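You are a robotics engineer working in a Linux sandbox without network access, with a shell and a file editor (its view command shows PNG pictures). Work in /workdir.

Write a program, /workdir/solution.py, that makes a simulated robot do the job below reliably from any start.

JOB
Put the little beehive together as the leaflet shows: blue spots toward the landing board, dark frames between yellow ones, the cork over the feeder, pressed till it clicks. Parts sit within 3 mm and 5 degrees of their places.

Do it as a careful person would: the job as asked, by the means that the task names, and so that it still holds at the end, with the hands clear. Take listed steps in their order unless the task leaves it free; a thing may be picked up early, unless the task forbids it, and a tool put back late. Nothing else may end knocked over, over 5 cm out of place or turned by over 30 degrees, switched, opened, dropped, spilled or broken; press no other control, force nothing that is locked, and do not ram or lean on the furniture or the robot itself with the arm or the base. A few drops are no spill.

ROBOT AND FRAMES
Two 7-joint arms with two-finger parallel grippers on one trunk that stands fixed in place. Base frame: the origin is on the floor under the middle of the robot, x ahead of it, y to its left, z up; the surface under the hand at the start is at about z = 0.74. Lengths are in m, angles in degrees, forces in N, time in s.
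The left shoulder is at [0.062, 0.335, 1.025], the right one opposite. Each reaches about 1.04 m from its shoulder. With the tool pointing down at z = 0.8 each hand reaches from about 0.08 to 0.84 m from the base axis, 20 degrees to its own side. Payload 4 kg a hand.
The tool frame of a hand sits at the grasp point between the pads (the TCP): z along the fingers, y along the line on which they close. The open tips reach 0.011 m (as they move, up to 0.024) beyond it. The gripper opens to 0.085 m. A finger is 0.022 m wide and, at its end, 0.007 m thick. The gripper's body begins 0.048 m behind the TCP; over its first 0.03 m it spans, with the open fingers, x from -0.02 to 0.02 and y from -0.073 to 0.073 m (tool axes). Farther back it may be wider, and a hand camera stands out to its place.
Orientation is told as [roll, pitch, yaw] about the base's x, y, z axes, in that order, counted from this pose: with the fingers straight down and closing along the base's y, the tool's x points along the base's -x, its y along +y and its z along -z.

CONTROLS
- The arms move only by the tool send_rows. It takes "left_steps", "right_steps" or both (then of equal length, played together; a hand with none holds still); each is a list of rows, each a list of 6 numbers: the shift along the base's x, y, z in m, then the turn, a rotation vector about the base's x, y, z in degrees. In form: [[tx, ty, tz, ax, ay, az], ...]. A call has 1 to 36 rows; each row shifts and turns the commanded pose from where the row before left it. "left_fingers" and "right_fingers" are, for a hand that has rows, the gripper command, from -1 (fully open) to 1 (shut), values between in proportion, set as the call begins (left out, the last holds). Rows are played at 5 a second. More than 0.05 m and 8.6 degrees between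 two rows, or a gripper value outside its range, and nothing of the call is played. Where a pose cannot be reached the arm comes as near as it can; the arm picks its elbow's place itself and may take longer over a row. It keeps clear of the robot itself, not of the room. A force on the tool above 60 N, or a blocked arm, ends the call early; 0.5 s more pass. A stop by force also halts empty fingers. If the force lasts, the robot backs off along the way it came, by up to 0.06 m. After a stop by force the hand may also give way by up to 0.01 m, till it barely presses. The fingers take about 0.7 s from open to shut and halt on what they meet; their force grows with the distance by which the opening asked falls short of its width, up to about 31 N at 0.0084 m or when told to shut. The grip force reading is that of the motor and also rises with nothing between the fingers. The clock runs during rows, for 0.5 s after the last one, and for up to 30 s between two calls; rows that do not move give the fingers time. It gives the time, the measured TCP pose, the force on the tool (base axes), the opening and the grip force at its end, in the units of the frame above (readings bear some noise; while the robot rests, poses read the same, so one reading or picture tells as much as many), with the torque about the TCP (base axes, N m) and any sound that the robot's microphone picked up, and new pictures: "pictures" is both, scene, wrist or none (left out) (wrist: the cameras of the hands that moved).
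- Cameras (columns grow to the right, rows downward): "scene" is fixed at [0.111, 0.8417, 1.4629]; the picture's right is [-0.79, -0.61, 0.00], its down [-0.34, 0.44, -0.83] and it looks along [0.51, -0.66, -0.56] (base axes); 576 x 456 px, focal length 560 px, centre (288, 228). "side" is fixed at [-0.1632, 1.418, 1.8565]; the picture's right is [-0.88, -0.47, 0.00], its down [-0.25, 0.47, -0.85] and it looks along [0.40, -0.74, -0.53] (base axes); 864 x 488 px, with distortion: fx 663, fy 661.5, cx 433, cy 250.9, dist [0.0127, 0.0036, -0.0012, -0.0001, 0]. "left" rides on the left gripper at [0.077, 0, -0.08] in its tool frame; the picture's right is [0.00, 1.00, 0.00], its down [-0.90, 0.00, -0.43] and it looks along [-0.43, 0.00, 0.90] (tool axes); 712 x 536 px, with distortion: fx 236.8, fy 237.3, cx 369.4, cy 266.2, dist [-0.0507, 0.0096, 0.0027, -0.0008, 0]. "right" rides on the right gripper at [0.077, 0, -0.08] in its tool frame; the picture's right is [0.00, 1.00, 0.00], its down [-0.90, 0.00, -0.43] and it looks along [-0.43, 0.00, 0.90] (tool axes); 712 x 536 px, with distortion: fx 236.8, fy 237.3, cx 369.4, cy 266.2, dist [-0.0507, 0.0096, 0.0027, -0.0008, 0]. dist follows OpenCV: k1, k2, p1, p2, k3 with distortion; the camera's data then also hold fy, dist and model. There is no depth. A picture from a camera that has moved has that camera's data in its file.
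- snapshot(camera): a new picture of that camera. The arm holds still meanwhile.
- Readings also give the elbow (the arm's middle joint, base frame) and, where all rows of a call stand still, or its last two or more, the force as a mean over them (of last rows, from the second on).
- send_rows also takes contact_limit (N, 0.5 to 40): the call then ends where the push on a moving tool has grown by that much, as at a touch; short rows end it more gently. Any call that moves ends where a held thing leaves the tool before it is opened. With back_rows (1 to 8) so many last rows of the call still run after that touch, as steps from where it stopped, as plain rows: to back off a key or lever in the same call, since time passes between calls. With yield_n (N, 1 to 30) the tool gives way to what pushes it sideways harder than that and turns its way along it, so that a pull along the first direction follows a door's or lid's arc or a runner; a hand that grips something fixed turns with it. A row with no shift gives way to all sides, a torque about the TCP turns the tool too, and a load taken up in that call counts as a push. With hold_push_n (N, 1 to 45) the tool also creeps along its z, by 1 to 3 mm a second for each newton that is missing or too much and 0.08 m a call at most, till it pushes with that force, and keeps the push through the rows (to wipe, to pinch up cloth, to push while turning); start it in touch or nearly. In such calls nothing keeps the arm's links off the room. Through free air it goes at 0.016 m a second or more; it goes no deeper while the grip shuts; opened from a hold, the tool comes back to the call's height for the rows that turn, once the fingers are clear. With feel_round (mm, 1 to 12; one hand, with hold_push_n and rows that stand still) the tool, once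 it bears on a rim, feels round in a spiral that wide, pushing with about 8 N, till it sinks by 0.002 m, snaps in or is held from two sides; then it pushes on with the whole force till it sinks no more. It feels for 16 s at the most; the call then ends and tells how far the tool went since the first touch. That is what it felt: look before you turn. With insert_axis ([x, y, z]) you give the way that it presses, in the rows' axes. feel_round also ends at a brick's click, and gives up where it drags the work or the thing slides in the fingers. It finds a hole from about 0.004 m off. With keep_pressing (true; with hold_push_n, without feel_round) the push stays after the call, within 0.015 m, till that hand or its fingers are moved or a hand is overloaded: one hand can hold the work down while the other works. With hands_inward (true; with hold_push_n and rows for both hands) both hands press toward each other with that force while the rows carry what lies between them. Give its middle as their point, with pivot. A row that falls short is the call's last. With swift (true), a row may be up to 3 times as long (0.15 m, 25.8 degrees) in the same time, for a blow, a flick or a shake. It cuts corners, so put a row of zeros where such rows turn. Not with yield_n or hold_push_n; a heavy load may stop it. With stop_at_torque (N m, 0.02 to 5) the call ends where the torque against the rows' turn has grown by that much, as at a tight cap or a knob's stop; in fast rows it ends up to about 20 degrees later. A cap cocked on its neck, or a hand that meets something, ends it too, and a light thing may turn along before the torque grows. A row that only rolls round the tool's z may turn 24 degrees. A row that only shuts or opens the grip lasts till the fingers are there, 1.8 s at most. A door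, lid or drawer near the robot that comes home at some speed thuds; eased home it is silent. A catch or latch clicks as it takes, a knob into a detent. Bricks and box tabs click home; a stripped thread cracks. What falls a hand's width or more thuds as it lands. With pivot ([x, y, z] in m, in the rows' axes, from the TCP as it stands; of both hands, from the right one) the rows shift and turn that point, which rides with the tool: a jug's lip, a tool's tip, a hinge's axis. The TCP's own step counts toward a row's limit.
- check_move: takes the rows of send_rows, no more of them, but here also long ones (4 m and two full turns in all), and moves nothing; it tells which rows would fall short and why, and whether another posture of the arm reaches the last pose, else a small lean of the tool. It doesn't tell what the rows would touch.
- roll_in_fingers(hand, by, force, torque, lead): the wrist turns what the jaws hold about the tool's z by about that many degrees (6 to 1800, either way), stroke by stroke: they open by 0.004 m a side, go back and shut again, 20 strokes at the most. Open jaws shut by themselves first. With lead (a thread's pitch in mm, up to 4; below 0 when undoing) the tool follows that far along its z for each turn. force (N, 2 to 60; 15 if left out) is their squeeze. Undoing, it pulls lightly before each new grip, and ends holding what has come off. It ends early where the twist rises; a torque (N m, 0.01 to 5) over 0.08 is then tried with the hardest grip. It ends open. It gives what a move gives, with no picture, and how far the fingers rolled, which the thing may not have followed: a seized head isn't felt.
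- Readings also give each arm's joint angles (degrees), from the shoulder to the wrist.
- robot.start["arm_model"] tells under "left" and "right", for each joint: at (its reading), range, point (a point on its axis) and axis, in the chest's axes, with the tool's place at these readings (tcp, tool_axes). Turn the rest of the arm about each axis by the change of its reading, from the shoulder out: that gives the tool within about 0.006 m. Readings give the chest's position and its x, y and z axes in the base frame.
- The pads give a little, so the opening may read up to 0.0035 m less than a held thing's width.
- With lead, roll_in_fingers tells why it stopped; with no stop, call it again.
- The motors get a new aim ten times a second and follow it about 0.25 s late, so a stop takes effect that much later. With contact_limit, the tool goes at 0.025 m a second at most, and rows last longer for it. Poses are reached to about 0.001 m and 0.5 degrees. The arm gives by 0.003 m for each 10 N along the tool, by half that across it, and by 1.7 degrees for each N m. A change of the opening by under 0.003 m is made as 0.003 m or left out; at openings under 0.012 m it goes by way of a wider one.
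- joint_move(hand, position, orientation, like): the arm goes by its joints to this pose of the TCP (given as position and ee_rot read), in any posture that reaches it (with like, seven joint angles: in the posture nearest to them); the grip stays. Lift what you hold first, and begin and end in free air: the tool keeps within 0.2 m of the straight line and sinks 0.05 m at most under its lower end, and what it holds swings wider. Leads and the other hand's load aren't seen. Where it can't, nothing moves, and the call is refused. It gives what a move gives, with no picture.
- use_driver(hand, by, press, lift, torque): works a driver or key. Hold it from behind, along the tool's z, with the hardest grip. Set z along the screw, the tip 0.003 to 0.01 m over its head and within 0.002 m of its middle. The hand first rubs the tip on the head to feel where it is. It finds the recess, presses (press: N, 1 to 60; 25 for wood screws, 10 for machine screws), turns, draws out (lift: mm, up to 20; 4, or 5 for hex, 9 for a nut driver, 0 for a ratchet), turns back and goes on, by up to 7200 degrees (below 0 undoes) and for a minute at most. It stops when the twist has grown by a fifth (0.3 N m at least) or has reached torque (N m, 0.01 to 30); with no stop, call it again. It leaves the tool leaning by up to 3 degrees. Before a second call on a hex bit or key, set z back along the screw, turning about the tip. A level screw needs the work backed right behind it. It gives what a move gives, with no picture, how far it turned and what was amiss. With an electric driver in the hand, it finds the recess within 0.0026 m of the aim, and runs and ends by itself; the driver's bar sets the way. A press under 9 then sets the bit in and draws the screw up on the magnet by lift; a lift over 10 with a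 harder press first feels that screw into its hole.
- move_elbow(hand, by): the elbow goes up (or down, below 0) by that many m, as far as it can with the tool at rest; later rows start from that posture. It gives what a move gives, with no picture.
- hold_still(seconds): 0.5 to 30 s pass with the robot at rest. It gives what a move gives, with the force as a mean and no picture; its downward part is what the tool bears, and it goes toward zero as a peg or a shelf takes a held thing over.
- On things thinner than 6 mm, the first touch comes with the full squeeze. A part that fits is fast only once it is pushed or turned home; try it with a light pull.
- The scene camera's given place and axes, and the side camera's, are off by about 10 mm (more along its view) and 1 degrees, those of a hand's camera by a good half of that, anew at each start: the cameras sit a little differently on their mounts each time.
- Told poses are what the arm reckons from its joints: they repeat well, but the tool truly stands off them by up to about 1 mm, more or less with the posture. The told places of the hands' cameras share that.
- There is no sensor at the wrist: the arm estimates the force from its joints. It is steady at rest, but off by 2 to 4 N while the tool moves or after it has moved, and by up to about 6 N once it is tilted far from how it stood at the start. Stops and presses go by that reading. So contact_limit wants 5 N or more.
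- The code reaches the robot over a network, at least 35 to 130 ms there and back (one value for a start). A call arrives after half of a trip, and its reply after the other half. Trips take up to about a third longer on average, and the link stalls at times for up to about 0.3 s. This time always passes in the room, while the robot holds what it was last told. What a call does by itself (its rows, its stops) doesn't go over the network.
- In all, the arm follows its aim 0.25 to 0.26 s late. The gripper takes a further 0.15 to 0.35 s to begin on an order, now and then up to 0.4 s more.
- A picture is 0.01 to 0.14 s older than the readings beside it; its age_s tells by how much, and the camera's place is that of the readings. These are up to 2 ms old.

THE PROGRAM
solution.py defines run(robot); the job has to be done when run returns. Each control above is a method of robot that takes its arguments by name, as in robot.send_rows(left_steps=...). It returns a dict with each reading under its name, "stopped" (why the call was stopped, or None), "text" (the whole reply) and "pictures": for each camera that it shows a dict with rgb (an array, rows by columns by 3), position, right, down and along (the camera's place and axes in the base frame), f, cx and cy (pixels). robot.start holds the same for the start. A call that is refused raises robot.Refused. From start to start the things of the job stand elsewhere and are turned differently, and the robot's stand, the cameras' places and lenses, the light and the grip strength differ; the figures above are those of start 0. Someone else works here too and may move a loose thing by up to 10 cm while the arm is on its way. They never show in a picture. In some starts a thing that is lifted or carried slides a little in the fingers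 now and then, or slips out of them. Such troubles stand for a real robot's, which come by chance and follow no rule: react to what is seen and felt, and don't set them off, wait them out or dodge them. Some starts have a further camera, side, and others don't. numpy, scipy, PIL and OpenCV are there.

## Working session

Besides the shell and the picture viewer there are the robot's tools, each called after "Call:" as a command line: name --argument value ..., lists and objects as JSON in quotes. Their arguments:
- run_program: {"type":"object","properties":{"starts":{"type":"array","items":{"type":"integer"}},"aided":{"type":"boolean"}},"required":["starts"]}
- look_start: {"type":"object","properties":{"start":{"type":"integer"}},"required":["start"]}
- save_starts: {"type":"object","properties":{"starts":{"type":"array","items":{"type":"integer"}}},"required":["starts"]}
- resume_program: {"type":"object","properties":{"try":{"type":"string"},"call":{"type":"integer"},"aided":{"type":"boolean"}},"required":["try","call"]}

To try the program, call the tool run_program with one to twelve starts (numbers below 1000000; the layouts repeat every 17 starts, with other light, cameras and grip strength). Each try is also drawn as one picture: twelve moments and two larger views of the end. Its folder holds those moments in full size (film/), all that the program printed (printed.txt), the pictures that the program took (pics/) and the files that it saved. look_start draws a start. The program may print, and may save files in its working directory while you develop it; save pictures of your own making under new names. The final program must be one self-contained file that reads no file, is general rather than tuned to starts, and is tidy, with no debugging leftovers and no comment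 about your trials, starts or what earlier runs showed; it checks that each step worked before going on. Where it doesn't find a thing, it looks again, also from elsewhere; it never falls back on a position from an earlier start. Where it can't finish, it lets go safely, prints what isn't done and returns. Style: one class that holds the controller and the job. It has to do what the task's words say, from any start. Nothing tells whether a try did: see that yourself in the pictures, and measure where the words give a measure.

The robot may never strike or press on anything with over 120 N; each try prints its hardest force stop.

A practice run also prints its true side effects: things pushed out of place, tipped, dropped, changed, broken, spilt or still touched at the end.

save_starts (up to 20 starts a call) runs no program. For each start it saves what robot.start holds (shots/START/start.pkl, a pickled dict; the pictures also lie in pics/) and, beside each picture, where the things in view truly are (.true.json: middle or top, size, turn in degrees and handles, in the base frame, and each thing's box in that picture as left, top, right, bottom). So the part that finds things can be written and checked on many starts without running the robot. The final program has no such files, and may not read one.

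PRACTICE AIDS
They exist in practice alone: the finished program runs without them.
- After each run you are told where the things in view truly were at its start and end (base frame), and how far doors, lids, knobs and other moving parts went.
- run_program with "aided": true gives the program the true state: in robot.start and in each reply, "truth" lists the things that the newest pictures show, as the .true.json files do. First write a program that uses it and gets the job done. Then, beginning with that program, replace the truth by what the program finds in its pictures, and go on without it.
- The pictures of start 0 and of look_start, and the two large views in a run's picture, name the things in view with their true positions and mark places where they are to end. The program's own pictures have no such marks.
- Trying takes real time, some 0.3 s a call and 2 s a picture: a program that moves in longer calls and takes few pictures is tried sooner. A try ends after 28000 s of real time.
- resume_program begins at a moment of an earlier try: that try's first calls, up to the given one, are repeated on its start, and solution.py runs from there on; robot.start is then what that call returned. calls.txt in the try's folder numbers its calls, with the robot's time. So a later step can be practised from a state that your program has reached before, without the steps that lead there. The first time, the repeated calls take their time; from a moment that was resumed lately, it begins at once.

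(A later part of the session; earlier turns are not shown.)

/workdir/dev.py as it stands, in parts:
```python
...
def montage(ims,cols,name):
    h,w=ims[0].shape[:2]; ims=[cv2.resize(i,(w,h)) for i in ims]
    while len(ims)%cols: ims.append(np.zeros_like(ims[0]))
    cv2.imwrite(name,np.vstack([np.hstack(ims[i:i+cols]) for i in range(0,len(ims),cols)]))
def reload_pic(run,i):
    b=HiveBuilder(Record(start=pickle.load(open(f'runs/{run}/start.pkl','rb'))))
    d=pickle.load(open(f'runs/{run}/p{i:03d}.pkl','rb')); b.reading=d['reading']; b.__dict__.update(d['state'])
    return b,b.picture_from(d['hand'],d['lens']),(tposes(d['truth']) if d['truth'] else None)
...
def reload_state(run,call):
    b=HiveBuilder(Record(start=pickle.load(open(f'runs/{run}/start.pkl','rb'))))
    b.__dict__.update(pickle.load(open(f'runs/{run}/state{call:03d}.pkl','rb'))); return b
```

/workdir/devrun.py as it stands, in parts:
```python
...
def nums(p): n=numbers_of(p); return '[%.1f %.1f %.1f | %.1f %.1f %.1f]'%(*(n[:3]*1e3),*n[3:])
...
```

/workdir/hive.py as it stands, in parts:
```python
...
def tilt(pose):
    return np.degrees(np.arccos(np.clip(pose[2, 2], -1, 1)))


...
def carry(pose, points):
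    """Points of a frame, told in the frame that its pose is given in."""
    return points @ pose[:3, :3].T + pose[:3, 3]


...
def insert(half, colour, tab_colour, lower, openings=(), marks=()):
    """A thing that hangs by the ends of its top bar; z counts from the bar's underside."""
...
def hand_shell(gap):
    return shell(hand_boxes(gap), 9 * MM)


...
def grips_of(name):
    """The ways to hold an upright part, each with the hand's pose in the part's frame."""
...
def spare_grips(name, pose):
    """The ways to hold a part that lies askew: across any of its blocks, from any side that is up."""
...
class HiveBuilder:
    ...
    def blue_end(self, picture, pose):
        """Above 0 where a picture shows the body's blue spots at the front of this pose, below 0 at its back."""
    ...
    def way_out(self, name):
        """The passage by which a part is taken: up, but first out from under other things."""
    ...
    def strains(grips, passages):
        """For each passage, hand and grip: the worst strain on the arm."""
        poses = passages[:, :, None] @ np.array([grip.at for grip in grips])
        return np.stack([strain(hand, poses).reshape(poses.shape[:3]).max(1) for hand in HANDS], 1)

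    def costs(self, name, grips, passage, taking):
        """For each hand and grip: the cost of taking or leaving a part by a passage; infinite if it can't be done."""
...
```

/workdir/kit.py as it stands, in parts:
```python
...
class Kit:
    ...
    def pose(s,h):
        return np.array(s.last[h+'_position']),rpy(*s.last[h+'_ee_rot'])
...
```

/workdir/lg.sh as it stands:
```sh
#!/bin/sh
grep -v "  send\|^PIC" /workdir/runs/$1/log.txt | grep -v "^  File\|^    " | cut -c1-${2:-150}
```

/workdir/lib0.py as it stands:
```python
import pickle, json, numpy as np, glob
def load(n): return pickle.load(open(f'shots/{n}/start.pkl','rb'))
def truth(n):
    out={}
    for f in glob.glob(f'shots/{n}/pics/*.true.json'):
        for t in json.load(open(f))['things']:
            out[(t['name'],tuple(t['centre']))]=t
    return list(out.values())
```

```bash
cd /workdir && for s in 43 44 45; do echo "#### $s"; ./lg.sh 025_start$s 150 | grep -v "  held\|LOWER" | head -62 | tail -60; done
```

```text
#### 43
=== INSTALL slide  (call 23)
SITE [622.2 213.6 739.6 | 0.0 0.0 -83.1] False []
  look floor True g 1.00 s 0.56 chg [-0.4 -0.0 0.0 | 0.0 0.0 -0.1] err [-1.4 0.1 -0.4 | 0.0 0.0 -0.2]
  look floor True g 0.97 s 0.76 chg [6.7 3.2 0.0 | 0.0 0.0 0.6] err [-0.7 0.0 -0.4 | 0.0 0.0 0.4]
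SITE [626.2 207.4 739.6 | 0.0 0.0 -82.6] True []
  look slide True g 0.93 s 0.83 chg [0.6 -1.0 0.0 | 0.0 0.0 0.0] err [0.5 -0.5 -0.4 | 0.0 0.0 -0.5]
== lift slide right cost 0.0 w 14 [0.0 -92.5 28.0 | 0.0 0.0 -90.0] lean 0
### INJECTED DROP slide 0.5
!!! TROUBLE Trouble('injected')
=== SETTLE ['slide']  (call 43)
  RING first 15 [0.5723 0.1209 0.8156] 1.040646475403085 0.055 8
  RING first 23 [0.5097 0.1193 0.7691] 0.9329725141909889 0.06 4
  FOUND slide met 0.94 s 0.57 [526.1 138.0 760.7 | 7.6 -7.0 -39.1] tilt 10 true tilt 11 err [0.3 1.  0. ]
=== UPRIGHT slide  (call 68)
== lift slide right cost 2.0 w 8 [41.0 -74.0 31.9 | 0.0 0.0 0.0] lean 10
== put_down [484.0 200.0 739.6 | 0.0 0.0 -90.0]
  look rack False g 0.00 s 0.00 chg [0.0 -0.0 0.0 | 0.0 0.0 0.0] 
=== INSTALL slide  (call 81)
SITE [626.3 207.4 739.6 | 0.0 0.0 -82.6] True []
  look slide True g 0.85 s 1.00 chg [1.4 -1.6 0.0 | 0.0 0.0 0.1] err [0.4 -0.2 -0.4 | 0.0 0.0 0.1]
== lift slide right cost 0.4 w 14 [-0.0 -98.3 29.9 | 0.0 14.0 -90.0] lean 14
!!! TROUBLE Trouble('the slide left the fingers')
=== SETTLE ['slide']  (call 90)
  RING first 31 [0.4889 0.1765 0.8241] 1.0491464553759244 0.055 8
  RING first 39 [0.433  0.2004 0.7517] 0.9134926534262817 0.06 4
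  FOUND slide met 0.90 s 0.62 [457.0 200.1 740.5 | 0.2 -0.1 -90.2] tilt 0 true tilt 0 err [-0.  -0.8  0.2]
=== INSTALL slide  (call 114)
SITE [626.9 205.7 739.6 | 0.0 0.0 -82.6] True []
  look slide True g 0.88 s 1.00 chg [0.1 0.0 0.0 | 0.0 0.0 -0.0] err [1.0 0.4 0.5 | 0.0 0.0 -0.2]
== lift slide right cost 0.4 w 14 [-0.0 -98.3 29.9 | 0.0 14.0 -90.0] lean 14
  look floor True g 0.99 s 0.57 chg [0.2 -0.5 0.0 | 0.0 0.0 0.0] err [1.2 0.0 -0.4 | 0.0 0.0 0.5]
  look floor False g 1.00 s 0.05 chg [0.0 0.0 0.0 | 0.0 0.0 0.0] err [1.2 0.0 -0.4 | 0.0 0.0 0.5]
  look floor False g 1.00 s 0.18 chg [0.0 0.0 0.0 | 0.0 0.0 0.0] err [0.2 -0.2 -0.4 | 0.0 0.0 -0.5]
  CHECK slide g 0.80 s 0.51 off 0.8 1.0 allowed 3 err [1.9 0.7 -0.8 | -1.0 0.4 -0.6]
=== INSTALL body  (call 136)
  look body True g 0.99 s 0.68 chg [0.1 -0.2 0.0 | 0.0 0.0 -0.0] err [-0.4 -1.0 -0.4 | 0.0 0.0 0.2]
== lift body left cost 0.0 w 6 [0.0 61.0 108.9 | 0.0 0.0 180.0] lean 0
  look floor True g 0.96 s 1.00 chg [-2.0 0.1 0.0 | 0.0 0.0 0.0] err [-0.6 0.6 -0.4 | 0.0 0.0 0.5]
  look floor True g 0.76 s 0.40 chg [0.0 -0.5 0.0 | 0.0 0.0 -0.0] err [-0.5 0.0 -0.4 | 0.0 0.0 0.5]
  CHECK body g 0.96 s 0.82 off 1.0 0.2 allowed 3 err [-0.9 -0.1 -0.3 | -0.2 0.0 0.5]
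=== INSTALL feeder  (call 156)
  look feeder True g 0.78 s 0.84 chg [-0.7 0.2 0.0 | 0.0 0.0 -0.0] err [0.2 -0.1 -0.4 | 0.0 0.0 0.1]
== lift feeder left cost 0.0 w 8 [0.0 0.0 33.9 | 0.0 0.0 90.0] lean 0
  look body True g 0.88 s 0.79 chg [0.5 0.3 0.0 | 0.0 0.0 -0.0] err [-0.4 0.2 -0.4 | 0.0 0.0 0.5]
  CHECK feeder g 0.74 s 0.96 off 0.5 0.9 allowed 3 err [0.8 0.8 -0.6 | 0.1 -0.8 -0.0]
=== INSTALL excluder  (call 176)
  look excluder True g 0.68 s 0.94 chg [-0.6 -0.5 0.0 | 0.0 0.0 -0.3] err [0.7 -0.3 -0.4 | 0.0 0.0 -0.2]
== lift excluder left cost 0.0 w 8 [0.0 0.0 33.9 | 0.0 0.0 90.0] lean 0
### INJECTED DROP excluder 0.45
!!! TROUBLE Trouble('injected')
=== SETTLE ['excluder']  (call 186)
  RING first 63 [0.5359 0.0694 0.8696] 1.0946464656279233 0.055 8
  RING first 71 [0.5169 0.0964 0.7441] 0.9020613000332995 0.06 4
  FOUND excluder met 0.75 s 0.63 [532.3 112.3 744.1 | -0.7 88.0 46.3] tilt 88 true tilt 87 err [ 0.3  0.2 -0.7]
=== UPRIGHT excluder  (call 210)
!!! TROUBLE Trouble('there is no way to put the excluder down')
=== SETTLE ['excluder']  (call 211)
  RING first 75 [0.5173 0.0962 0.8696] 1.0946464656279233 0.055 8
  RING first 83 [0.5172 0.0962 0.7433] 0.8999450163643906 0.06 4
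  FOUND excluder met 0.74 s 0.63 [532.1 112.3 743.8 | 2.7 87.9 49.7] tilt 88 true tilt 87 err [ 0.1  0.2 -1. ]
#### 44
=== INSTALL slide  (call 23)
SITE [591.4 118.8 739.5 | 0.0 0.0 -100.8] True []
  look slide True g 0.92 s 0.83 chg [-0.3 -0.4 0.0 | 0.0 0.0 0.0] err [-0.0 0.7 -0.5 | 0.0 0.0 0.2]
== lift slide right cost 0.0 w 14 [0.0 -92.5 28.0 | 0.0 0.0 -90.0] lean 0
  look floor True g 0.92 s 0.56 chg [0.4 -0.3 0.0 | 0.0 0.0 -0.1] err [0.4 -0.3 -0.5 | 0.0 0.0 0.1]
  look floor False g 0.00 s 0.00 chg [-0.0 0.0 0.0 | 0.0 0.0 -0.0] err [0.4 -0.3 -0.5 | 0.0 0.0 0.1]
  look floor False g 0.00 s 0.00 chg [-0.0 0.0 0.0 | 0.0 0.0 -0.0] err [0.4 -0.3 -0.5 | 0.0 0.0 0.1]
  CHECK slide g 0.87 s 0.34 off 0.7 0.4 allowed 3 err [-0.9 0.1 -0.0 | -0.2 0.0 0.4]
=== INSTALL body  (call 46)
  look body True g 0.98 s 0.69 chg [0.4 0.6 0.0 | 0.0 0.0 -0.0] err [0.8 0.3 -0.5 | 0.0 0.0 -0.2]
== lift body left cost 0.0 w 6 [0.0 61.0 108.9 | 0.0 0.0 0.0] lean 0
### INJECTED DROP body 0.5
!!! TROUBLE Trouble('injected')
=== SETTLE ['body']  (call 57)
  RING first 20 [0.4295 0.1733 0.772 ] 1.0194728091974297 0.055 8
  RING first 28 [0.4215 0.2135 0.8938] 1.0959933464156528 0.06 4
  FOUND body met 0.49 s 0.35 [427.6 224.9 945.1 | 178.8 -0.0 -102.5] tilt 179 true tilt 0 err [  1.5  -0.8 102.7]
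  RING first 32 [0.5795 0.1733 0.772 ] 1.0194728091974297 0.055 8
  RING first 40 [0.4155 0.1855 0.7905] 0.9922255594657957 0.06 4
  FOUND body met 0.58 s 0.40 [416.4 185.3 739.7 | 0.2 -0.1 -102.6] tilt 0 true tilt 0 err [ -8.8 -40.5   0.2]
=== INSTALL body  (call 105)
  look body False g 0.59 s 0.72 chg [-0.0 0.0 0.0 | 0.0 0.0 -0.0] err [-41.6 -0.7 -0.3 | 0.0 0.0 0.4]
  look body False g 0.37 s 0.95 chg [-0.0 0.0 0.0 | 0.0 0.0 -0.0] err [-41.6 -0.7 -0.3 | 0.0 0.0 0.4]
  look body True g 0.98 s 0.89 chg [41.0 0.5 0.0 | 0.0 0.0 0.0] err [-0.5 0.0 -0.3 | 0.0 0.0 0.4]
  look body True g 0.97 s 0.69 chg [-0.3 -0.3 0.0 | 0.0 0.0 -0.1] err [-0.9 -0.3 -0.3 | 0.0 0.0 0.4]
== lift body left cost 0.0 w 6 [0.0 -61.0 108.9 | 0.0 0.0 180.0] lean 0
  look floor True g 0.89 s 0.80 chg [-0.4 -0.3 0.0 | 0.0 0.0 0.0] err [-0.6 0.2 -0.5 | 0.0 0.0 0.1]
  look floor True g 0.83 s 0.41 chg [-0.1 0.2 0.0 | 0.0 0.0 -0.1] err [-0.7 0.3 -0.5 | 0.0 0.0 -0.0]
  CHECK body g 0.90 s 1.00 off 0.4 0.2 allowed 4 err [0.4 -0.2 -0.2 | -0.2 -0.1 0.1]
=== INSTALL feeder  (call 131)
  look feeder True g 0.76 s 0.83 chg [-0.6 0.3 0.0 | 0.0 0.0 -0.1] err [-0.6 -0.2 -0.5 | 0.0 0.0 -0.0]
== lift feeder left cost 0.0 w 8 [0.0 0.0 33.9 | 0.0 0.0 90.0] lean 0
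  look body True g 0.96 s 0.83 chg [-0.1 -0.1 0.0 | 0.0 0.0 0.1] err [0.3 -0.3 -0.5 | 0.0 0.0 0.2]
!!! TROUBLE Trouble('the feeder does not sink home')
=== INSTALL feeder  (call 188)
  look body True g 0.96 s 0.80 chg [2.7 -0.2 0.0 | 0.0 0.0 0.0] err [-0.2 -0.1 -0.5 | 0.0 0.0 0.2]
!!! TROUBLE Trouble('the feeder does not sink home')
=== PUT BACK  (call 239)
== put_down [400.0 100.0 805.5 | 0.0 0.0 0.0]
  look rack False g 0.93 s 0.17 chg [0.0 0.0 0.0 | 0.0 0.0 0.0] 
=== INSTALL feeder  (call 245)
  look feeder True g 0.69 s 0.84 chg [0.2 1.5 0.0 | 0.0 0.0 -0.3] err [0.2 0.5 -0.5 | 0.0 0.0 -0.3]
== lift feeder left cost 0.0 w 8 [0.0 0.0 33.9 | 0.0 0.0 90.0] lean 0
  look body True g 0.94 s 0.83 chg [2.1 -0.4 0.0 | 0.0 0.0 -0.1] err [0.7 0.3 -0.5 | 0.0 0.0 0.2]
!!! TROUBLE Trouble('the feeder does not sink home')
=== INSTALL feeder  (call 302)
  look body True g 0.98 s 0.83 chg [1.3 0.1 0.0 | 0.0 0.0 -0.1] err [0.0 0.0 -0.5 | 0.0 0.0 0.1]
!!! TROUBLE Trouble('the feeder does not sink home')
=== PUT BACK  (call 353)
== put_down [380.0 100.0 805.5 | 0.0 0.0 0.0]
  look rack False g 0.94 s 0.18 chg [0.0 0.0 0.0 | 0.0 0.0 0.0] 
=== INSTALL feeder  (call 359)
  look feeder True g 0.75 s 0.83 chg [0.7 -0.8 0.0 | 0.0 0.0 0.4] err [0.7 0.2 -0.5 | 0.0 0.0 0.4]
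== lift feeder left cost 0.0 w 8 [0.0 0.0 33.9 | 0.0 0.0 90.0] lean 0
  look body True g 0.98 s 0.83 chg [3.6 0.0 0.0 | 0.0 0.0 0.0] err [-0.2 -0.7 -0.5 | 0.0 0.0 0.1]
!!! TROUBLE Trouble('the feeder does not sink home')
=== INSTALL feeder  (call 417)
  look body True g 0.91 s 0.83 chg [2.3 1.1 0.0 | 0.0 0.0 0.4] err [0.1 0.0 -0.5 | 0.0 0.0 -0.5]
!!! TROUBLE Trouble('the feeder does not sink home')
=== PUT BACK  (call 468)
#### 45
missing ['rack', 'excluder'] table 0.7398723195268146
missing [] table 0.7396518590928716
=== INSTALL slide  (call 67)
SITE [639.1 -31.0 739.7 | 0.0 0.0 -89.4] True []
  look slide True g 0.93 s 0.82 chg [-0.3 0.3 0.0 | 0.0 0.0 0.1] err [0.0 0.7 -0.3 | 0.0 0.0 -0.2]
== lift slide right cost 0.0 w 14 [0.0 -92.5 28.0 | 0.0 0.0 -90.0] lean 0
  look floor True g 0.87 s 0.66 chg [-0.0 -0.4 0.0 | 0.0 0.0 -0.0] err [-0.5 -0.6 -0.3 | 0.0 0.0 -0.5]
  look floor False g 0.00 s 0.00 chg [0.0 0.0 0.0 | 0.0 0.0 -0.0] err [-0.5 -0.6 -0.3 | 0.0 0.0 -0.5]
  look floor False g 0.00 s 0.00 chg [0.0 0.0 0.0 | 0.0 0.0 -0.0] err [-0.5 -21.3 -0.3 | 0.0 0.0 0.5]
  CHECK slide g 0.49 s 0.34 off 9.5 0.9 allowed 3 err [5.8 24.9 -7.3 | 0.8 0.0 0.2]
  CHECK slide g 0.47 s 0.34 off 4.4 1.5 allowed 3 err [0.3 24.8 -4.6 | 0.3 1.5 -0.2]
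!!! TROUBLE Trouble('the slide is not in its place')
=== SETTLE ['slide']  (call 92)
  RING first 39 [ 0.6404 -0.033   0.7722] 1.0196518590928716 0.055 8
  RING first 47 [ 0.515  -0.0352  0.7548] 0.9247311719792841 0.06 4
  FOUND slide met 0.85 s 0.43 [640.6 -33.7 745.3 | 0.4 -0.2 -89.6] tilt 0 true tilt 0 err [-0.5  0.1 -0.1]
=== INSTALL slide  (call 116)
SITE [619.3 -17.9 739.7 | 0.0 0.0 -89.1] False ['slide']
  look slide True g 0.90 s 0.58 chg [0.1 -0.0 0.0 | 0.0 0.0 0.1] err [0.2 -0.0 0.3 | 0.0 0.0 -0.4]
== lift slide right cost 0.0 w 14 [0.0 -92.5 28.0 | 0.0 0.0 -90.0] lean 0
== put_down [600.0 -480.0 739.7 | 0.0 0.0 -60.0]
  look rack False g 0.00 s 0.00 chg [0.0 0.0 0.0 | 0.0 0.0 0.0] 
SITE [619.3 -17.9 739.7 | 0.0 0.0 -89.1] False []
  look floor True g 1.00 s 0.63 chg [0.4 0.4 0.0 | 0.0 0.0 -0.1] err [0.8 0.4 -0.3 | 0.0 0.0 -0.2]
  look floor True g 0.97 s 0.84 chg [0.9 15.6 0.0 | 0.0 0.0 2.2] err [0.1 -0.0 -0.3 | 0.0 0.0 0.1]
SITE [635.0 -18.6 739.7 | 0.0 0.0 -86.9] True []
  look slide True g 1.00 s 0.43 chg [1.1 -13.8 0.0 | 0.0 0.0 -179.7] err [-0.2 -13.6 -0.3 | 0.0 0.0 -179.7]
!!! TROUBLE Trouble('there is no grip for the slide')
=== SETTLE ['slide']  (call 142)
  RING first 57 [ 0.6093 -0.4757  0.8157] 1.0406518581391972 0.055 8
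  RING first 65 [ 0.5793 -0.493   0.7511] 0.9128265797087262 0.06 4
  FOUND slide met 0.87 s 0.67 [600.3 -481.0 739.8 | 0.0 -0.1 -59.6] tilt 0 true tilt 0 err [-0.4 -0.1 -0.5]
=== INSTALL slide  (call 166)
SITE [635.0 -18.6 739.7 | 0.0 0.0 -86.9] True []
  look slide True g 0.87 s 0.82 chg [-0.3 -0.1 0.0 | 0.0 0.0 0.1] err [-0.6 -0.1 -0.2 | 0.0 0.0 0.4]
== lift slide right cost 0.0 w 14 [0.0 -92.5 28.0 | 0.0 0.0 -90.0] lean 0
  look floor True g 0.96 s 0.60 chg [-0.1 -0.3 0.0 | 0.0 0.0 -0.1] err [-0.0 -0.3 -0.3 | 0.0 0.0 0.0]
  look floor False g 0.00 s 0.00 chg [0.0 0.0 0.0 | 0.0 0.0 0.0] err [-0.0 -0.3 -0.3 | 0.0 0.0 0.0]
  look floor False g 0.00 s 0.00 chg [0.0 0.0 0.0 | 0.0 0.0 0.0] err [-0.0 -0.3 -0.3 | 0.0 0.0 0.0]
!!! TROUBLE Trouble('the slide does not go in')
=== INSTALL slide  (call 185)
  look floor True g 0.86 s 0.60 chg [-0.6 4.4 0.0 | 0.0 0.0 -0.1] err [0.1 -0.9 -0.3 | 0.0 0.0 -0.1]
  look floor False g 0.00 s 0.00 chg [0.0 0.0 0.0 | 0.0 0.0 0.0] err [0.1 -0.9 -0.3 | 0.0 0.0 -0.1]
  look floor False g 0.00 s 0.00 chg [0.0 0.0 0.0 | 0.0 0.0 0.0] err [0.1 -0.9 -0.3 | 0.0 0.0 -0.1]
  CHECK slide g 0.72 s 0.55 off 0.2 1.8 allowed 3 err [-0.1 8.7 -0.2 | 0.0 1.8 -0.5]
=== INSTALL body  (call 199)
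  look body True g 0.87 s 0.77 chg [-0.2 0.2 0.0 | 0.0 0.0 0.1] err [-0.2 0.5 -0.3 | 0.0 0.0 0.3]
== lift body left cost 0.4 w 6 [-5.8 -61.0 110.8 | 0.0 -14.0 0.0] lean 14
  look floor True g 0.72 s 0.54 chg [4.0 0.1 0.0 | 0.0 0.0 -0.2] err [3.8 -0.3 -0.3 | 0.0 0.0 0.0]
  CHECK body g 0.97 s 0.85 off 2.7 1.5 allowed 4 err [-1.2 -0.3 2.2 | -0.1 1.5 -0.1]
=== INSTALL feeder  (call 229)
  look feeder True g 0.65 s 0.85 chg [-0.2 -0.0 0.0 | 0.0 0.0 0.2] err [-0.3 -0.5 -0.0 | 0.0 0.0 0.1]
== lift feeder right cost 0.0 w 8 [0.0 0.0 33.9 | 0.0 0.0 90.0] lean 0
### INJECTED DROP feeder 0.5
!!! TROUBLE Trouble('injected')
=== SETTLE ['feeder']  (call 240)
  RING first 86 [ 0.577  -0.13    0.8697] 1.0946518483640355 0.055 8
  RING first 94 [ 0.6792 -0.2724  0.7778] 0.9546091288141788 0.06 4
  FOUND feeder met 0.67 s 0.46 [691.3 -290.1 778.4 | -93.1 -78.7 -142.4] tilt 91 true tilt 90 err [-0.2  1.  -0.3]
=== UPRIGHT feeder  (call 264)
```

```bash
cd /workdir && awk '/=== INSTALL slide  \(call 67\)/,/SETTLE/' runs/025_start45/log.txt | grep -v "^PIC" | cut -c1-200 | tail -32; awk '/=== INSTALL slide  \(call 166\)/,/INSTALL body/' runs/025_start45/log.txt | grep -v "^PIC" | cut -c1-200 | tail -42
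```

```text
=== INSTALL slide  (call 67)
SITE [639.1 -31.0 739.7 | 0.0 0.0 -89.4] True []
  send l 11 None  [360.2 559.7 1100.4 | 0.3 -0.1 -143.2] F [-0.5, -0.5, -0.7] g 0.0852 J [-87, 21, -70, 85, 19, 88, -20]  
  send r 20 0.036000000000000004  [445.5 -37.2 802.8 | 0.0 -0.1 -90.1] F [2.1, 0.6, 0.9] g 0.0364 J [4, 57, -59, 96, 55, 61, 8]  
  look slide True g 0.93 s 0.82 chg [-0.3 0.3 0.0 | 0.0 0.0 0.1] err [0.0 0.7 -0.3 | 0.0 0.0 -0.2]
== lift slide right cost 0.0 w 14 [0.0 -92.5 28.0 | 0.0 0.0 -90.0] lean 0
  send r 2 None  [444.7 -37.4 792.3 | 0.0 -0.1 -90.1] F [0.3, -1.4, 1.5] g 0.0364 J [5, 58, -58, 96, 56, 60, 8]  
  send r 14 None {'contact_limit': 8} [445.8 -37.4 767.4 | 0.0 -0.1 -90.1] F [0.9, -0.5, 0.6] g 0.0364 J [5, 60, -57, 97, 59, 58, 6]  
  send r 3 0  [445.8 -37.4 767.5 | 0.0 -0.1 -90.1] F [0.4, -0.5, -0.3] g 0.014 J [5, 60, -57, 97, 59, 58, 6]  
  send r 4 None  [445.1 -37.8 782.0 | 0.0 -0.2 -90.2] F [-3.3, -0.1, -0.7] g 0.014 J [5, 58, -58, 97, 57, 59, 7]  
  send r 25 None  [653.3 -178.0 857.9 | 0.3 0.2 -179.2] F [2.0, -2.0, -0.4] g 0.014 J [-3, 57, -42, 62, 37, 73, -35]  
  look floor True g 0.87 s 0.66 chg [-0.0 -0.4 0.0 | 0.0 0.0 -0.0] err [-0.5 -0.6 -0.3 | 0.0 0.0 -0.5]
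  held slide chg [0.0 -0.0 0.0 | -0.0 0.0 0.0] err [0.3 0.3 0.2 | 0.2 -0.3 -0.2]
  send r 16 None  [412.0 -33.3 857.9 | 0.1 -0.1 -179.2] F [1.9, -0.9, 0.7] g 0.014 J [12, 41, -45, 98, 34, 55, -69]  
  look floor False g 0.00 s 0.00 chg [0.0 0.0 0.0 | 0.0 0.0 -0.0] err [-0.5 -0.6 -0.3 | 0.0 0.0 -0.5]
  held slide chg [-0.0 -0.0 0.0 | -0.0 0.0 0.0] err [-0.5 -0.1 -0.3 | -0.1 -0.1 -0.2]
  send r 9 None  [412.8 -33.3 776.1 | -0.1 0.1 -179.3] F [0.5, -1.4, 1.5] g 0.014 J [16, 49, -39, 102, 42, 45, -75]  
  send r 16 None {'contact_limit': 12} [441.9 -33.5 775.3 | 0.0 0.1 -179.7] F [-2.0, -1.6, 0.7] g 0.014 J [14, 50, -38, 98, 41, 47, -72]  
  look floor False g 0.00 s 0.00 chg [0.0 0.0 0.0 | 0.0 0.0 -0.0] err [-0.5 -21.3 -0.3 | 0.0 0.0 0.5]
  held slide chg [0.2 -0.6 -5.8 | -3.3 -0.0 -0.0] err [0.2 -0.7 1.7 | -3.2 -0.0 0.3]
  send r 37 None {'contact_limit': 12} [546.8 -34.5 775.2 | -0.1 3.4 -179.5] F [-1.4, -1.3, -0.9] g 0.014 J [12, 56, -38, 82, 42, 54, -61]  
  send r 3 0.021  [546.8 -34.5 775.3 | -0.1 3.4 -179.5] F [-1.1, -1.3, -0.4] g 0.0208 J [12, 56, -38, 82, 42, 54, -61]  
  send r 5 None  [544.8 -36.1 810.9 | -0.1 3.4 -179.5] F [1.2, -0.5, 1.1] g 0.0208 J [12, 53, -39, 81, 40, 57, -60]  
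  send r 7 None  [545.0 -36.9 1000.8 | -0.1 3.4 -179.5] F [1.8, -0.8, 0.8] g 0.0208 J [11, 42, -46, 65, 32, 82, -51]  
  send r 5 None  [544.5 58.8 1000.4 | 0.0 3.3 -179.5] F [-0.3, -0.8, -0.2] g 0.0208 J [25, 50, -44, 48, 35, 89, -55]  
  CHECK slide g 0.49 s 0.34 off 9.5 0.9 allowed 3 err [5.8 24.9 -7.3 | 0.8 0.0 0.2]
  send r 7 None  [544.6 -133.0 1001.1 | -0.1 3.4 -179.5] F [-0.3, -1.6, -1.2] g 0.0208 J [-4, 37, -48, 75, 29, 77, -44]  
  CHECK slide g 0.47 s 0.34 off 4.4 1.5 allowed 3 err [0.3 24.8 -4.6 | 0.3 1.5 -0.2]
!!! TROUBLE Trouble('the slide is not in its place')
=== SETTLE ['slide']  (call 92)
=== INSTALL slide  (call 166)
SITE [635.0 -18.6 739.7 | 0.0 0.0 -86.9] True []
  send r 6 0.036000000000000004  [519.8 -527.8 802.8 | 0.3 -0.1 -149.5] F [1.1, -0.5, 2.2] g 0.0364 J [-51, 53, -49, 93, 47, 57, 16]  
  look slide True g 0.87 s 0.82 chg [-0.3 -0.1 0.0 | 0.0 0.0 0.1] err [-0.6 -0.1 -0.2 | 0.0 0.0 0.4]
== lift slide right cost 0.0 w 14 [0.0 -92.5 28.0 | 0.0 0.0 -90.0] lean 0
  send r 2 None  [520.4 -527.5 792.5 | 0.3 -0.1 -149.5] F [1.4, -0.8, 0.2] g 0.0364 J [-51, 54, -49, 93, 48, 56, 16]  
  send r 14 None {'contact_limit': 8} [520.1 -527.3 767.6 | 0.3 -0.1 -149.5] F [0.2, -1.8, 2.0] g 0.0364 J [-50, 56, -46, 94, 50, 53, 14]  
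  send r 3 0  [520.1 -527.3 767.6 | 0.3 -0.1 -149.5] F [0.0, -1.7, 2.1] g 0.014 J [-50, 56, -46, 94, 50, 53, 14]  
  send r 4 None  [520.5 -527.4 782.0 | -0.3 0.1 -149.6] F [1.1, -2.3, -0.8] g 0.014 J [-51, 55, -48, 93, 48, 55, 16]  
  send r 20 None  [648.5 -126.1 858.0 | -0.2 0.1 -177.1] F [0.3, 0.3, -0.1] g 0.014 J [2, 58, -41, 59, 36, 74, -36]  
  look floor True g 0.96 s 0.60 chg [-0.1 -0.3 0.0 | 0.0 0.0 -0.1] err [-0.0 -0.3 -0.3 | 0.0 0.0 0.0]
  held slide chg [-0.0 -0.5 -3.6 | -2.1 -0.0 0.0] err [-0.5 -0.1 1.5 | -2.0 0.2 -0.1]
  send r 13 None  [407.0 -30.9 858.7 | -0.1 1.8 -177.4] F [-0.4, 0.2, 0.9] g 0.014 J [14, 39, -43, 100, 34, 53, -69]  
  look floor False g 0.00 s 0.00 chg [0.0 0.0 0.0 | 0.0 0.0 0.0] err [-0.0 -0.3 -0.3 | 0.0 0.0 0.0]
  held slide chg [-0.0 -0.1 0.0 | 0.0 -0.1 0.1] err [-0.2 -0.8 -0.0 | -0.3 0.0 -0.3]
  send r 9 None  [406.9 -30.0 775.7 | -0.1 2.2 -177.3] F [0.4, -0.1, -1.0] g 0.014 J [19, 47, -36, 105, 42, 41, -76]  
  send r 17 None {'contact_limit': 12} [436.3 -28.1 775.8 | -0.1 2.2 -177.3] F [0.7, 1.0, -0.8] g 0.014 J [17, 49, -36, 100, 42, 44, -72]  
  look floor False g 0.00 s 0.00 chg [0.0 0.0 0.0 | 0.0 0.0 0.0] err [-0.0 -0.3 -0.3 | 0.0 0.0 0.0]
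  held slide chg [0.0 0.0 -0.0 | 0.0 -0.0 -0.0] err [-0.2 -0.3 -0.3 | 0.1 0.0 -0.2]
  send r 37 None {'contact_limit': 12} [543.8 -23.1 779.1 | -0.1 2.0 -177.0] F [-2.1, 1.0, 7.8] g 0.014 J [14, 57, -37, 79, 39, 56, -57]  
  send r 3 None {'contact_limit': 12} [543.9 -23.1 778.9 | -0.1 2.3 -177.0] F [-4.0, 1.3, 14.0] g 0.014 J [14, 57, -37, 79, 40, 55, -57]  
  send r 20 None  [412.8 -29.4 776.0 | -0.5 2.7 -177.6] F [6.5, 0.8, 12.7] g 0.014 J [18, 47, -36, 104, 43, 41, -76]  
!!! TROUBLE Trouble('the slide does not go in')
  send r 7 None  [407.1 -31.2 818.5 | -0.2 2.0 -177.4] F [1.6, -1.8, -0.1] g 0.014 J [16, 42, -39, 103, 38, 47, -72]  
=== INSTALL slide  (call 185)
  send r 17 None  [647.9 -126.5 857.6 | 0.2 2.2 -177.3] F [-1.2, -0.3, -1.2] g 0.014 J [2, 57, -42, 62, 37, 71, -38]  
  look floor True g 0.86 s 0.60 chg [-0.6 4.4 0.0 | 0.0 0.0 -0.1] err [0.1 -0.9 -0.3 | 0.0 0.0 -0.1]
  held slide chg [0.0 -1.3 -2.7 | 0.5 0.1 -0.1] err [-0.4 2.0 5.8 | 0.7 -0.2 -0.3]
  send r 13 None  [413.8 -28.5 862.0 | 0.1 1.3 -177.0] F [1.0, -0.5, 0.0] g 0.014 J [13, 40, -44, 98, 35, 55, -68]  
  look floor False g 0.00 s 0.00 chg [0.0 0.0 0.0 | 0.0 0.0 0.0] err [0.1 -0.9 -0.3 | 0.0 0.0 -0.1]
  held slide chg [0.0 -0.8 -0.4 | 1.2 -0.0 -0.0] err [0.1 0.6 3.3 | 1.0 -0.1 -0.0]
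  send r 9 None  [415.0 -29.1 780.9 | 0.2 0.6 -177.0] F [-0.2, -0.2, -0.5] g 0.014 J [17, 48, -37, 101, 40, 45, -72]  
  send r 16 None {'contact_limit': 12} [445.0 -27.7 781.3 | 0.2 0.4 -177.1] F [1.5, -0.4, -0.3] g 0.014 J [15, 50, -39, 96, 41, 48, -69]  
  look floor False g 0.00 s 0.00 chg [0.0 0.0 0.0 | 0.0 0.0 0.0] err [0.1 -0.9 -0.3 | 0.0 0.0 -0.1]
  held slide chg [-0.1 1.3 0.7 | -1.8 -0.0 0.1] err [-0.5 2.6 2.9 | -1.7 -0.2 -0.1]
  send r 36 None {'contact_limit': 12} [549.9 -20.6 778.8 | 0.1 2.2 -177.2] F [0.3, -1.0, 2.3] g 0.014 J [14, 58, -37, 78, 40, 56, -57]  
  send r 3 0.021  [549.9 -20.7 778.8 | 0.1 2.1 -177.1] F [1.5, -0.2, -0.6] g 0.0212 J [14, 58, -37, 78, 40, 56, -57]  
  send r 5 None  [550.4 -20.0 814.2 | 0.1 2.2 -177.2] F [1.0, -0.8, -1.0] g 0.0212 J [14, 55, -38, 76, 37, 60, -55]  
  send r 7 None  [502.5 124.7 944.1 | 0.1 2.1 -177.1] F [3.4, -0.2, 0.0] g 0.0212 J [33, 54, -39, 49, 33, 84, -59]  
  send r 6 None  [503.8 -19.7 1004.6 | 0.0 2.2 -177.2] F [1.6, 0.1, 0.6] g 0.0212 J [14, 39, -44, 69, 28, 81, -52]  
  CHECK slide g 0.72 s 0.55 off 0.2 1.8 allowed 3 err [-0.1 8.7 -0.2 | 0.0 1.8 -0.5]
=== INSTALL body  (call 199)
```

```bash
cd /workdir && ./lg.sh 025_start45 150 | grep -v "  held\|LOWER" | sed -n 62,90p; cat dev.py | head -70; cat t_resc.py | head -40
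```

```text
=== UPRIGHT feeder  (call 264)
== lift feeder right cost 2.1 w 32 [14.3 0.0 30.3 | 0.0 60.0 0.0] lean 32
== put_down [740.0 -500.0 805.7 | 0.0 0.0 90.0]
  look rack False g 0.00 s 0.00 chg [0.0 0.0 0.0 | 0.0 0.0 0.0] 
=== INSTALL feeder  (call 276)
  look feeder False g 0.62 s 0.87 chg [0.0 0.0 0.0 | 0.0 0.0 0.0] err [-1.0 0.0 -0.3 | 0.0 0.0 -1.0]
  look feeder True g 0.74 s 0.95 chg [1.7 0.4 0.0 | 0.0 0.0 0.6] err [0.7 0.4 -0.3 | 0.0 0.0 -0.4]
  look feeder True g 0.70 s 0.84 chg [-0.1 -0.0 0.0 | 0.0 0.0 -0.2] err [0.6 0.4 -0.3 | 0.0 0.0 -0.6]
== lift feeder right cost 0.4 w 8 [0.0 5.8 35.9 | 0.0 14.0 90.0] lean 14
  look body True g 0.79 s 0.63 chg [-2.2 0.5 0.0 | 0.0 0.0 0.4] err [-3.4 0.3 -0.3 | 0.0 0.0 0.3]
  CHECK feeder g 0.70 s 0.93 off 0.9 0.7 allowed 3 err [0.8 0.5 -0.8 | -0.1 -0.7 0.3]
=== INSTALL excluder  (call 354)
  look excluder True g 0.70 s 0.94 chg [-1.1 0.4 0.0 | 0.0 0.0 -0.1] err [0.0 0.5 -0.0 | 0.0 0.0 -0.1]
== lift excluder right cost 0.0 w 8 [0.0 0.0 33.9 | 0.0 0.0 90.0] lean 0
  look body True g 0.88 s 0.90 chg [-0.0 -0.0 0.0 | 0.0 0.0 0.0] err [0.1 -0.6 -0.3 | 0.0 0.0 0.3]
  CHECK excluder g 0.80 s 0.94 off 1.8 1.9 allowed 3 err [0.0 1.5 -1.9 | 1.4 -1.2 0.3]
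=== INSTALL honey frame 1  (call 373)
  look honey frame 1 True g 0.83 s 0.94 chg [-0.0 0.4 0.0 | 0.0 0.0 -0.1] err [-0.1 0.4 -0.0 | 0.0 0.0 -0.1]
== lift honey frame 1 left cost 0.4 w 8 [0.0 5.8 35.9 | 0.0 14.0 90.0] lean 14
### INJECTED DROP honey frame 1 0.5
!!! TROUBLE Trouble('injected')
=== SETTLE ['honey frame 1']  (call 384)
  RING first 114 [ 0.5671 -0.0233  0.8697] 1.0946518483640355 0.055 8
  RING first 122 [ 0.5237 -0.1075  0.7597] 0.9365069222656272 0.06 4
  FOUND honey frame 1 met 0.70 s 0.39 [512.1 -125.2 751.4 | 180.0 -67.0 -123.7] tilt 113 true tilt 113 err [-0.2  0.4 -0.6]
=== UPRIGHT honey frame 1  (call 408)
!!! TROUBLE Trouble('there is no way to put the honey frame 1 down')
=== SETTLE ['honey frame 1']  (call 409)
  RING first 126 [ 0.5238 -0.1076  0.8697] 1.0946518483640355 0.055 8
from hive import *
import hive,pickle,glob,os
from lib0 import load,truth
np.set_printoptions(precision=3,suppress=True,linewidth=200)
NM={'hive floor':'floor','floor slide':'slide','hive body':'body','hive feeder':'feeder','queen excluder':'excluder','honey frame':'honey frame','brood frame':'brood frame','inner cover':'cover','feed cork':'cork','hive roof':'roof'}
INS=('feeder','excluder','honey frame','brood frame')
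def tposes(T):
    out={}
    for t in sorted(T,key=lambda t:-t['centre'][1]):
        if t['name'] not in NM: continue
        k=NM[t['name']]; P=pose_of(*t['centre'][:2],t['foot_top_z'][0],yaw=t['yaw'])
        if k=='floor': P=P@pose_of(.0185)
        if k=='slide': P=P@pose_of(0,.0236)
        if k in INS: P=raised(P,.068 if 'frame' in k else .066)
        if 'frame' in k: k+=' 2' if k+' 1' in out else ' 1'
        out[k]=P
    return out
def start_truth(n):
    P=tposes(truth(n)); f=P['feeder']; P['rack']=pose_of(f[0,3],f[1,3]-.063,.74,yaw=-90); return P
def overlay(b,pic,poses,scale=2,doubt=RESTING):
    im=cv2.resize((255*(pic.lens['rgb'][...,::-1]/255.)**.8).astype(np.uint8),None,fx=scale,fy=scale,interpolation=cv2.INTER_CUBIC)
    old=b.poses; b.poses=dict(poses)
    for n,p in poses.items():
        e=b.edge_matches(pic,n,p,p,doubt,2)
        if e is None: continue
        for u,f,er in zip(e.pixels,e.found,e.errors):
            col=(0,0,255) if not f else (0,255,0) if abs(er)<.8 else (255,0,255)
            cv2.circle(im,tuple(np.round(((u+.5)*scale-.5)*16).astype(int)),14,col,-1,cv2.LINE_AA,4)
    b.poses=old
    return np.ascontiguousarray(im[::-1,::-1])
def montage(ims,cols,name):
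    h,w=ims[0].shape[:2]; ims=[cv2.resize(i,(w,h)) for i in ims]
    while len(ims)%cols: ims.append(np.zeros_like(ims[0]))
    cv2.imwrite(name,np.vstack([np.hstack(ims[i:i+cols]) for i in range(0,len(ims),cols)]))
def reload_pic(run,i):
    b=HiveBuilder(Record(start=pickle.load(open(f'runs/{run}/start.pkl','rb'))))
    d=pickle.load(open(f'runs/{run}/p{i:03d}.pkl','rb')); b.reading=d['reading']; b.__dict__.update(d['state'])
    return b,b.picture_from(d['hand'],d['lens']),(tposes(d['truth']) if d['truth'] else None)
def ortho(p,pose,us,vs,fn,gamma=.6):
    U,V=np.meshgrid(us,vs); pts=carry(pose,np.stack([np.broadcast_to(c,U.shape).ravel() for c in fn(U,V)],1)*MM)
    px=project(p,pts)[0].reshape(*U.shape,2).astype(np.float32)
    im=cv2.remap(p.lens['rgb'],px[...,0],px[...,1],cv2.INTER_CUBIC)
    return np.ascontiguousarray((255*(im[...,::-1]/255.)**gamma).astype(np.uint8))
def reload_state(run,call):
    b=HiveBuilder(Record(start=pickle.load(open(f'runs/{run}/start.pkl','rb'))))
    b.__dict__.update(pickle.load(open(f'runs/{run}/state{call:03d}.pkl','rb'))); return b
from t_fake import *
from t_st import *
fits=pickle.load(open('fits.pkl','rb'))
for run,name,k,spot in rings('023')[:-1]:
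    b,pics,T=load_ring(run,k,1); W=pickle.load(open(f'runs/{run}/world.pkl','rb')); b.bare_table=W['bare_table']; b.rack_places=W['rack_places']
    P=max(fits[run,k][1],key=lambda f:(f.met-.45)*f.seen).pose; b.poses[name]=P; b.strays=[name]; f=Fake(b); t=time.time(); out=[]
    try:
        for i in range(3):
            f.set_upright(name); out.append(nums(f.poses[name]))
            if not f.strays: break
    except Trouble as e: out.append(str(e))
    print(run,name,'tilt %.0f'%tilt(P),'%.0fs'%(time.time()-t),f.events,'w %.0f'%(f.w*1e3),'worst %.1f'%f.worst,*out,flush=True)
```

```bash
cd /workdir && cat > t_why.py <<'EOF'
from dev import *
from devrun import nums
import sys
def why(run,call,name):
    b=reload_state(run,call); pose=b.poses[name]
    g1=[g for g in grips_of(name) if tilt(pose@g.at)<62]; g2=spare_grips(name,pose); grips=g1+g2
    print(run,name,nums(pose),'regular',len(g1),'spare',len(g2),'widths',sorted({round(g.width*1e3) for g in g2}))
    way=b.way_out(name); st=b.strains(grips,way[None])[0]; c=b.costs(name,grips,way,True)
    print(' reach ok',np.isfinite(st).any(0).sum(),'free',np.isfinite(c).any(0).sum(), 'widths',sorted({round(g.width*1e3) for g,k in zip(grips,np.isfinite(c).any(0)) if k}))
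    low=[carry(pose@g.at,hand_shell(g.opening))[:,2].min()-b.table for g in grips]
    print(' above table',sum(l>0 for l in low), 'best',np.round(sorted(low)[-5:],4))
    for g,k,l in zip(grips,c.T,low):
        if np.isfinite(k).any(): print('   ',round(g.width*1e3),nums(g.at),'tilt %.0f'%tilt(pose@g.at),k,round(l*1e3,1))
    return b
if __name__=='__main__':
    why('025_start43',210,'excluder'); why('025_start45',408,'honey frame 1')
EOF
python3 t_why.py | head -50; python3 - <<'EOF'
import sys; sys.path.insert(0,'/workdir')
from dev import *
ims=[]
for run,i in (('025_start43',71),('025_start43',73),('025_start45',122),('025_start45',124)):
    b,p,T=reload_pic(run,i); ims.append(np.ascontiguousarray((255*(p.lens['rgb'][::-1,::-1,::-1]/255.)**.8).astype(np.uint8)))
montage(ims,2,'/workdir/v.png')
EOF
```

```text
025_start43 excluder [532.3 112.3 744.1 | -0.7 88.0 46.3] regular 0 spare 54 widths [32]
 reach ok 54 free 0 widths []
 above table 7 best [0.001  0.001  0.001  0.0029 0.0029]
025_start45 honey frame 1 [512.1 -125.2 751.4 | 180.0 -67.0 -123.7] regular 0 spare 18 widths [32]
 reach ok 10 free 0 widths []
 above table 0 best [-0.0047 -0.0041 -0.0041 -0.0022 -0.0022]
```

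View /workdir/v.png

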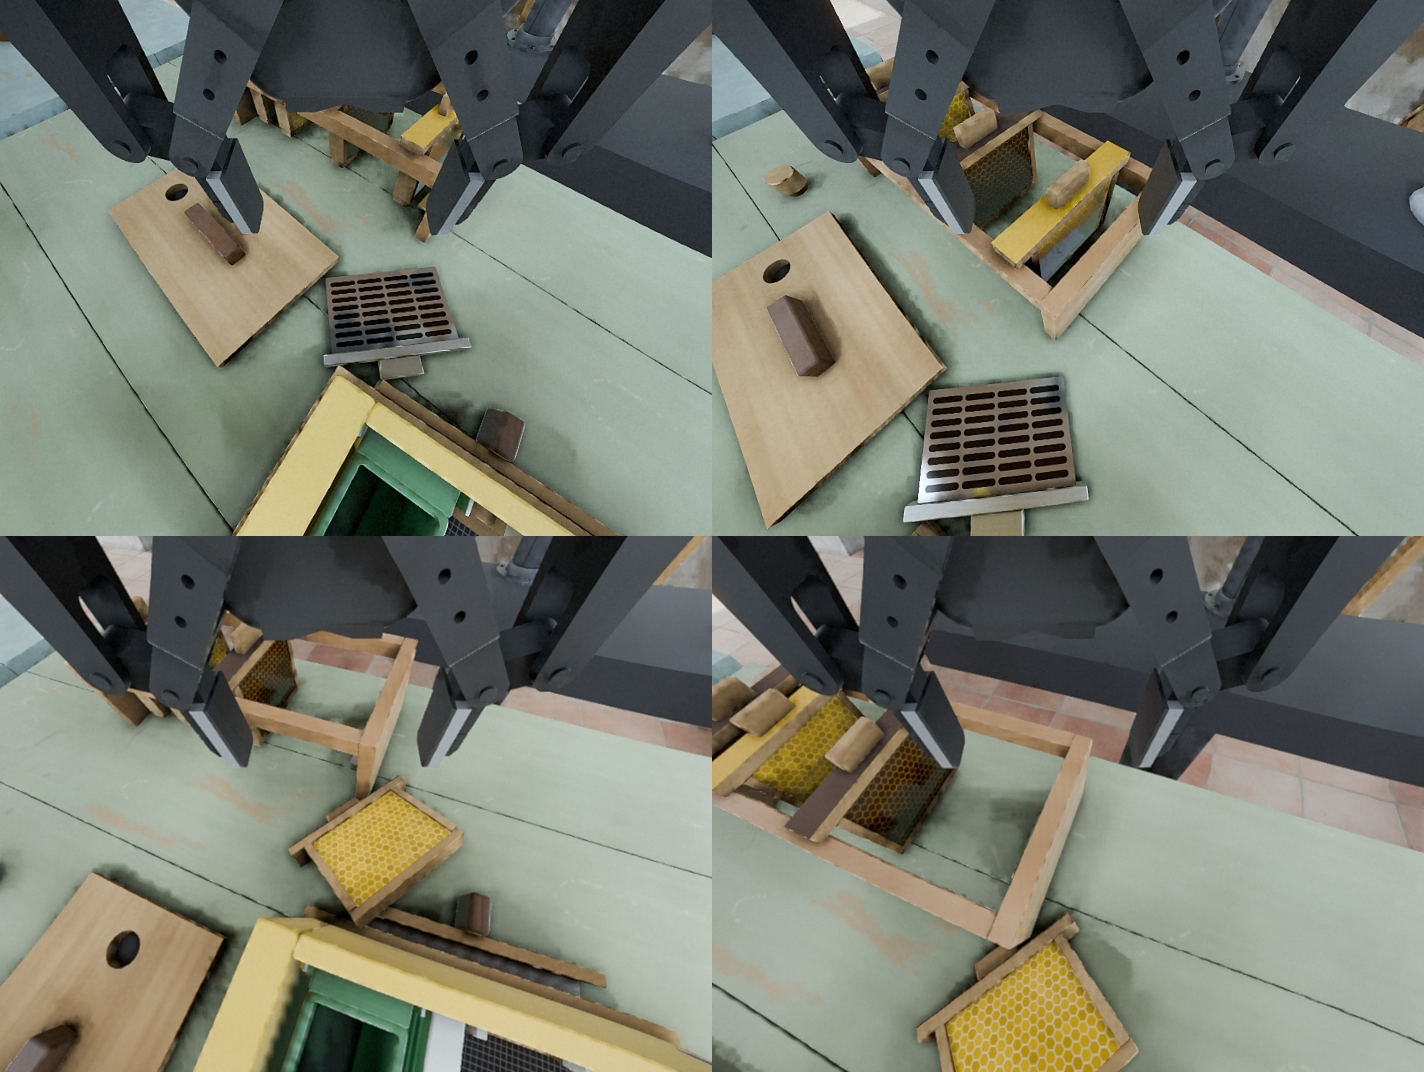

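```bash
cd /workdir && python3 - <<'EOF'
import glob,re,collections
H=collections.defaultdict(list); C=collections.defaultdict(list)
for f in sorted(glob.glob('runs/02[2-5]_*/log.txt')):
    cur=None
    for l in open(f):
        m=re.match(r'== lift (\w+)',l)
        if m: cur=m.group(1)
        m=re.match(r'  LOWER high (\S+)',l)
        if m: H[cur].append(float(m.group(1)))
        m=re.match(r'  CHECK (\w+).* off (\S+) (\S+) ',l)
        if m: C[m.group(1)].append((float(m.group(2)),float(m.group(3))))
for k in H: print(k,sorted(H[k]))
for k in ('body','cover','roof','slide','cork'): print(k,C[k])
EOF
cat > t_blue.py <<'EOF'
from dev import *
import re
for f in sorted(glob.glob('runs/02[45]_*/log.txt')):
    run=f.split('/')[1]; pics=[]
    for l in open(f):
        m=re.match(r'PIC (\d+)',l)
        if m: pics.append(int(m.group(1)))
        if l.startswith('  CHECK body'):
            ev=[]
            for i in pics[-2:]:
                b,p,T=reload_pic(run,i); ev.append(round(float(b.blue_end(p,b.poses['body'])),2))
            print(run,ev); break
EOF
python3 t_blue.py
```

```text
None [-1.3, -0.4, -0.3, -0.3, -0.2, -0.2, -0.1, -0.1, -0.0, 0.0, 0.1, 0.1, 0.1, 0.2, 0.2, 0.3, 0.3, 0.4, 0.4, 0.5, 0.6, 0.6, 0.6, 0.6, 0.7, 0.7, 0.8, 0.8, 0.9, 1.0, 1.0, 1.1, 1.1, 1.2, 1.2, 1.2, 1.3, 1.3, 1.7, 2.0, 2.4, 4.5, 4.9, 5.6, 6.4]
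body [-1.7, 0.2, 0.3, 0.4, 0.9, 2.8]
feeder [-0.2, 0.1, 0.7, 1.2, 2.5, 4.3, 8.5, 8.5, 8.6, 9.0, 9.0, 9.2, 9.3, 9.8, 9.8]
excluder [-3.8, 0.7, 0.9, 1.2]
honey [-0.4, -0.0, 0.5, 0.7, 0.9, 1.2]
brood [-0.8, -0.5, -0.2, 0.7, 1.1, 1.3]
cover [0.2, 0.8, 1.8]
cork [0.8, 0.9, 1.1]
roof [-0.7, 0.1, 1.2]
body [(0.7, 0.3), (1.0, 0.2), (0.5, 0.2), (1.0, 0.2), (0.4, 0.2), (2.7, 1.5)]
cover [(0.6, 0.1), (0.7, 0.1), (0.3, 0.1)]
roof [(0.3, 0.5), (1.6, 0.3), (0.5, 0.2)]
slide [(0.8, 0.9), (2.0, 0.2), (1.0, 0.4), (0.8, 1.0), (0.7, 0.4), (9.5, 0.9), (4.4, 1.5), (0.2, 1.8)]
cork [(0.2, 0.3), (1.1, 0.2), (0.6, 0.5)]
024_start31 [1.52, 0.0]
024_start33 [1.33, 0.0]
024_start37 [2.0, 0.0]
025_start43 [0.0, 0.0]
025_start44 [0.0, -2.0]
025_start45 [1.0, -1.0]
```

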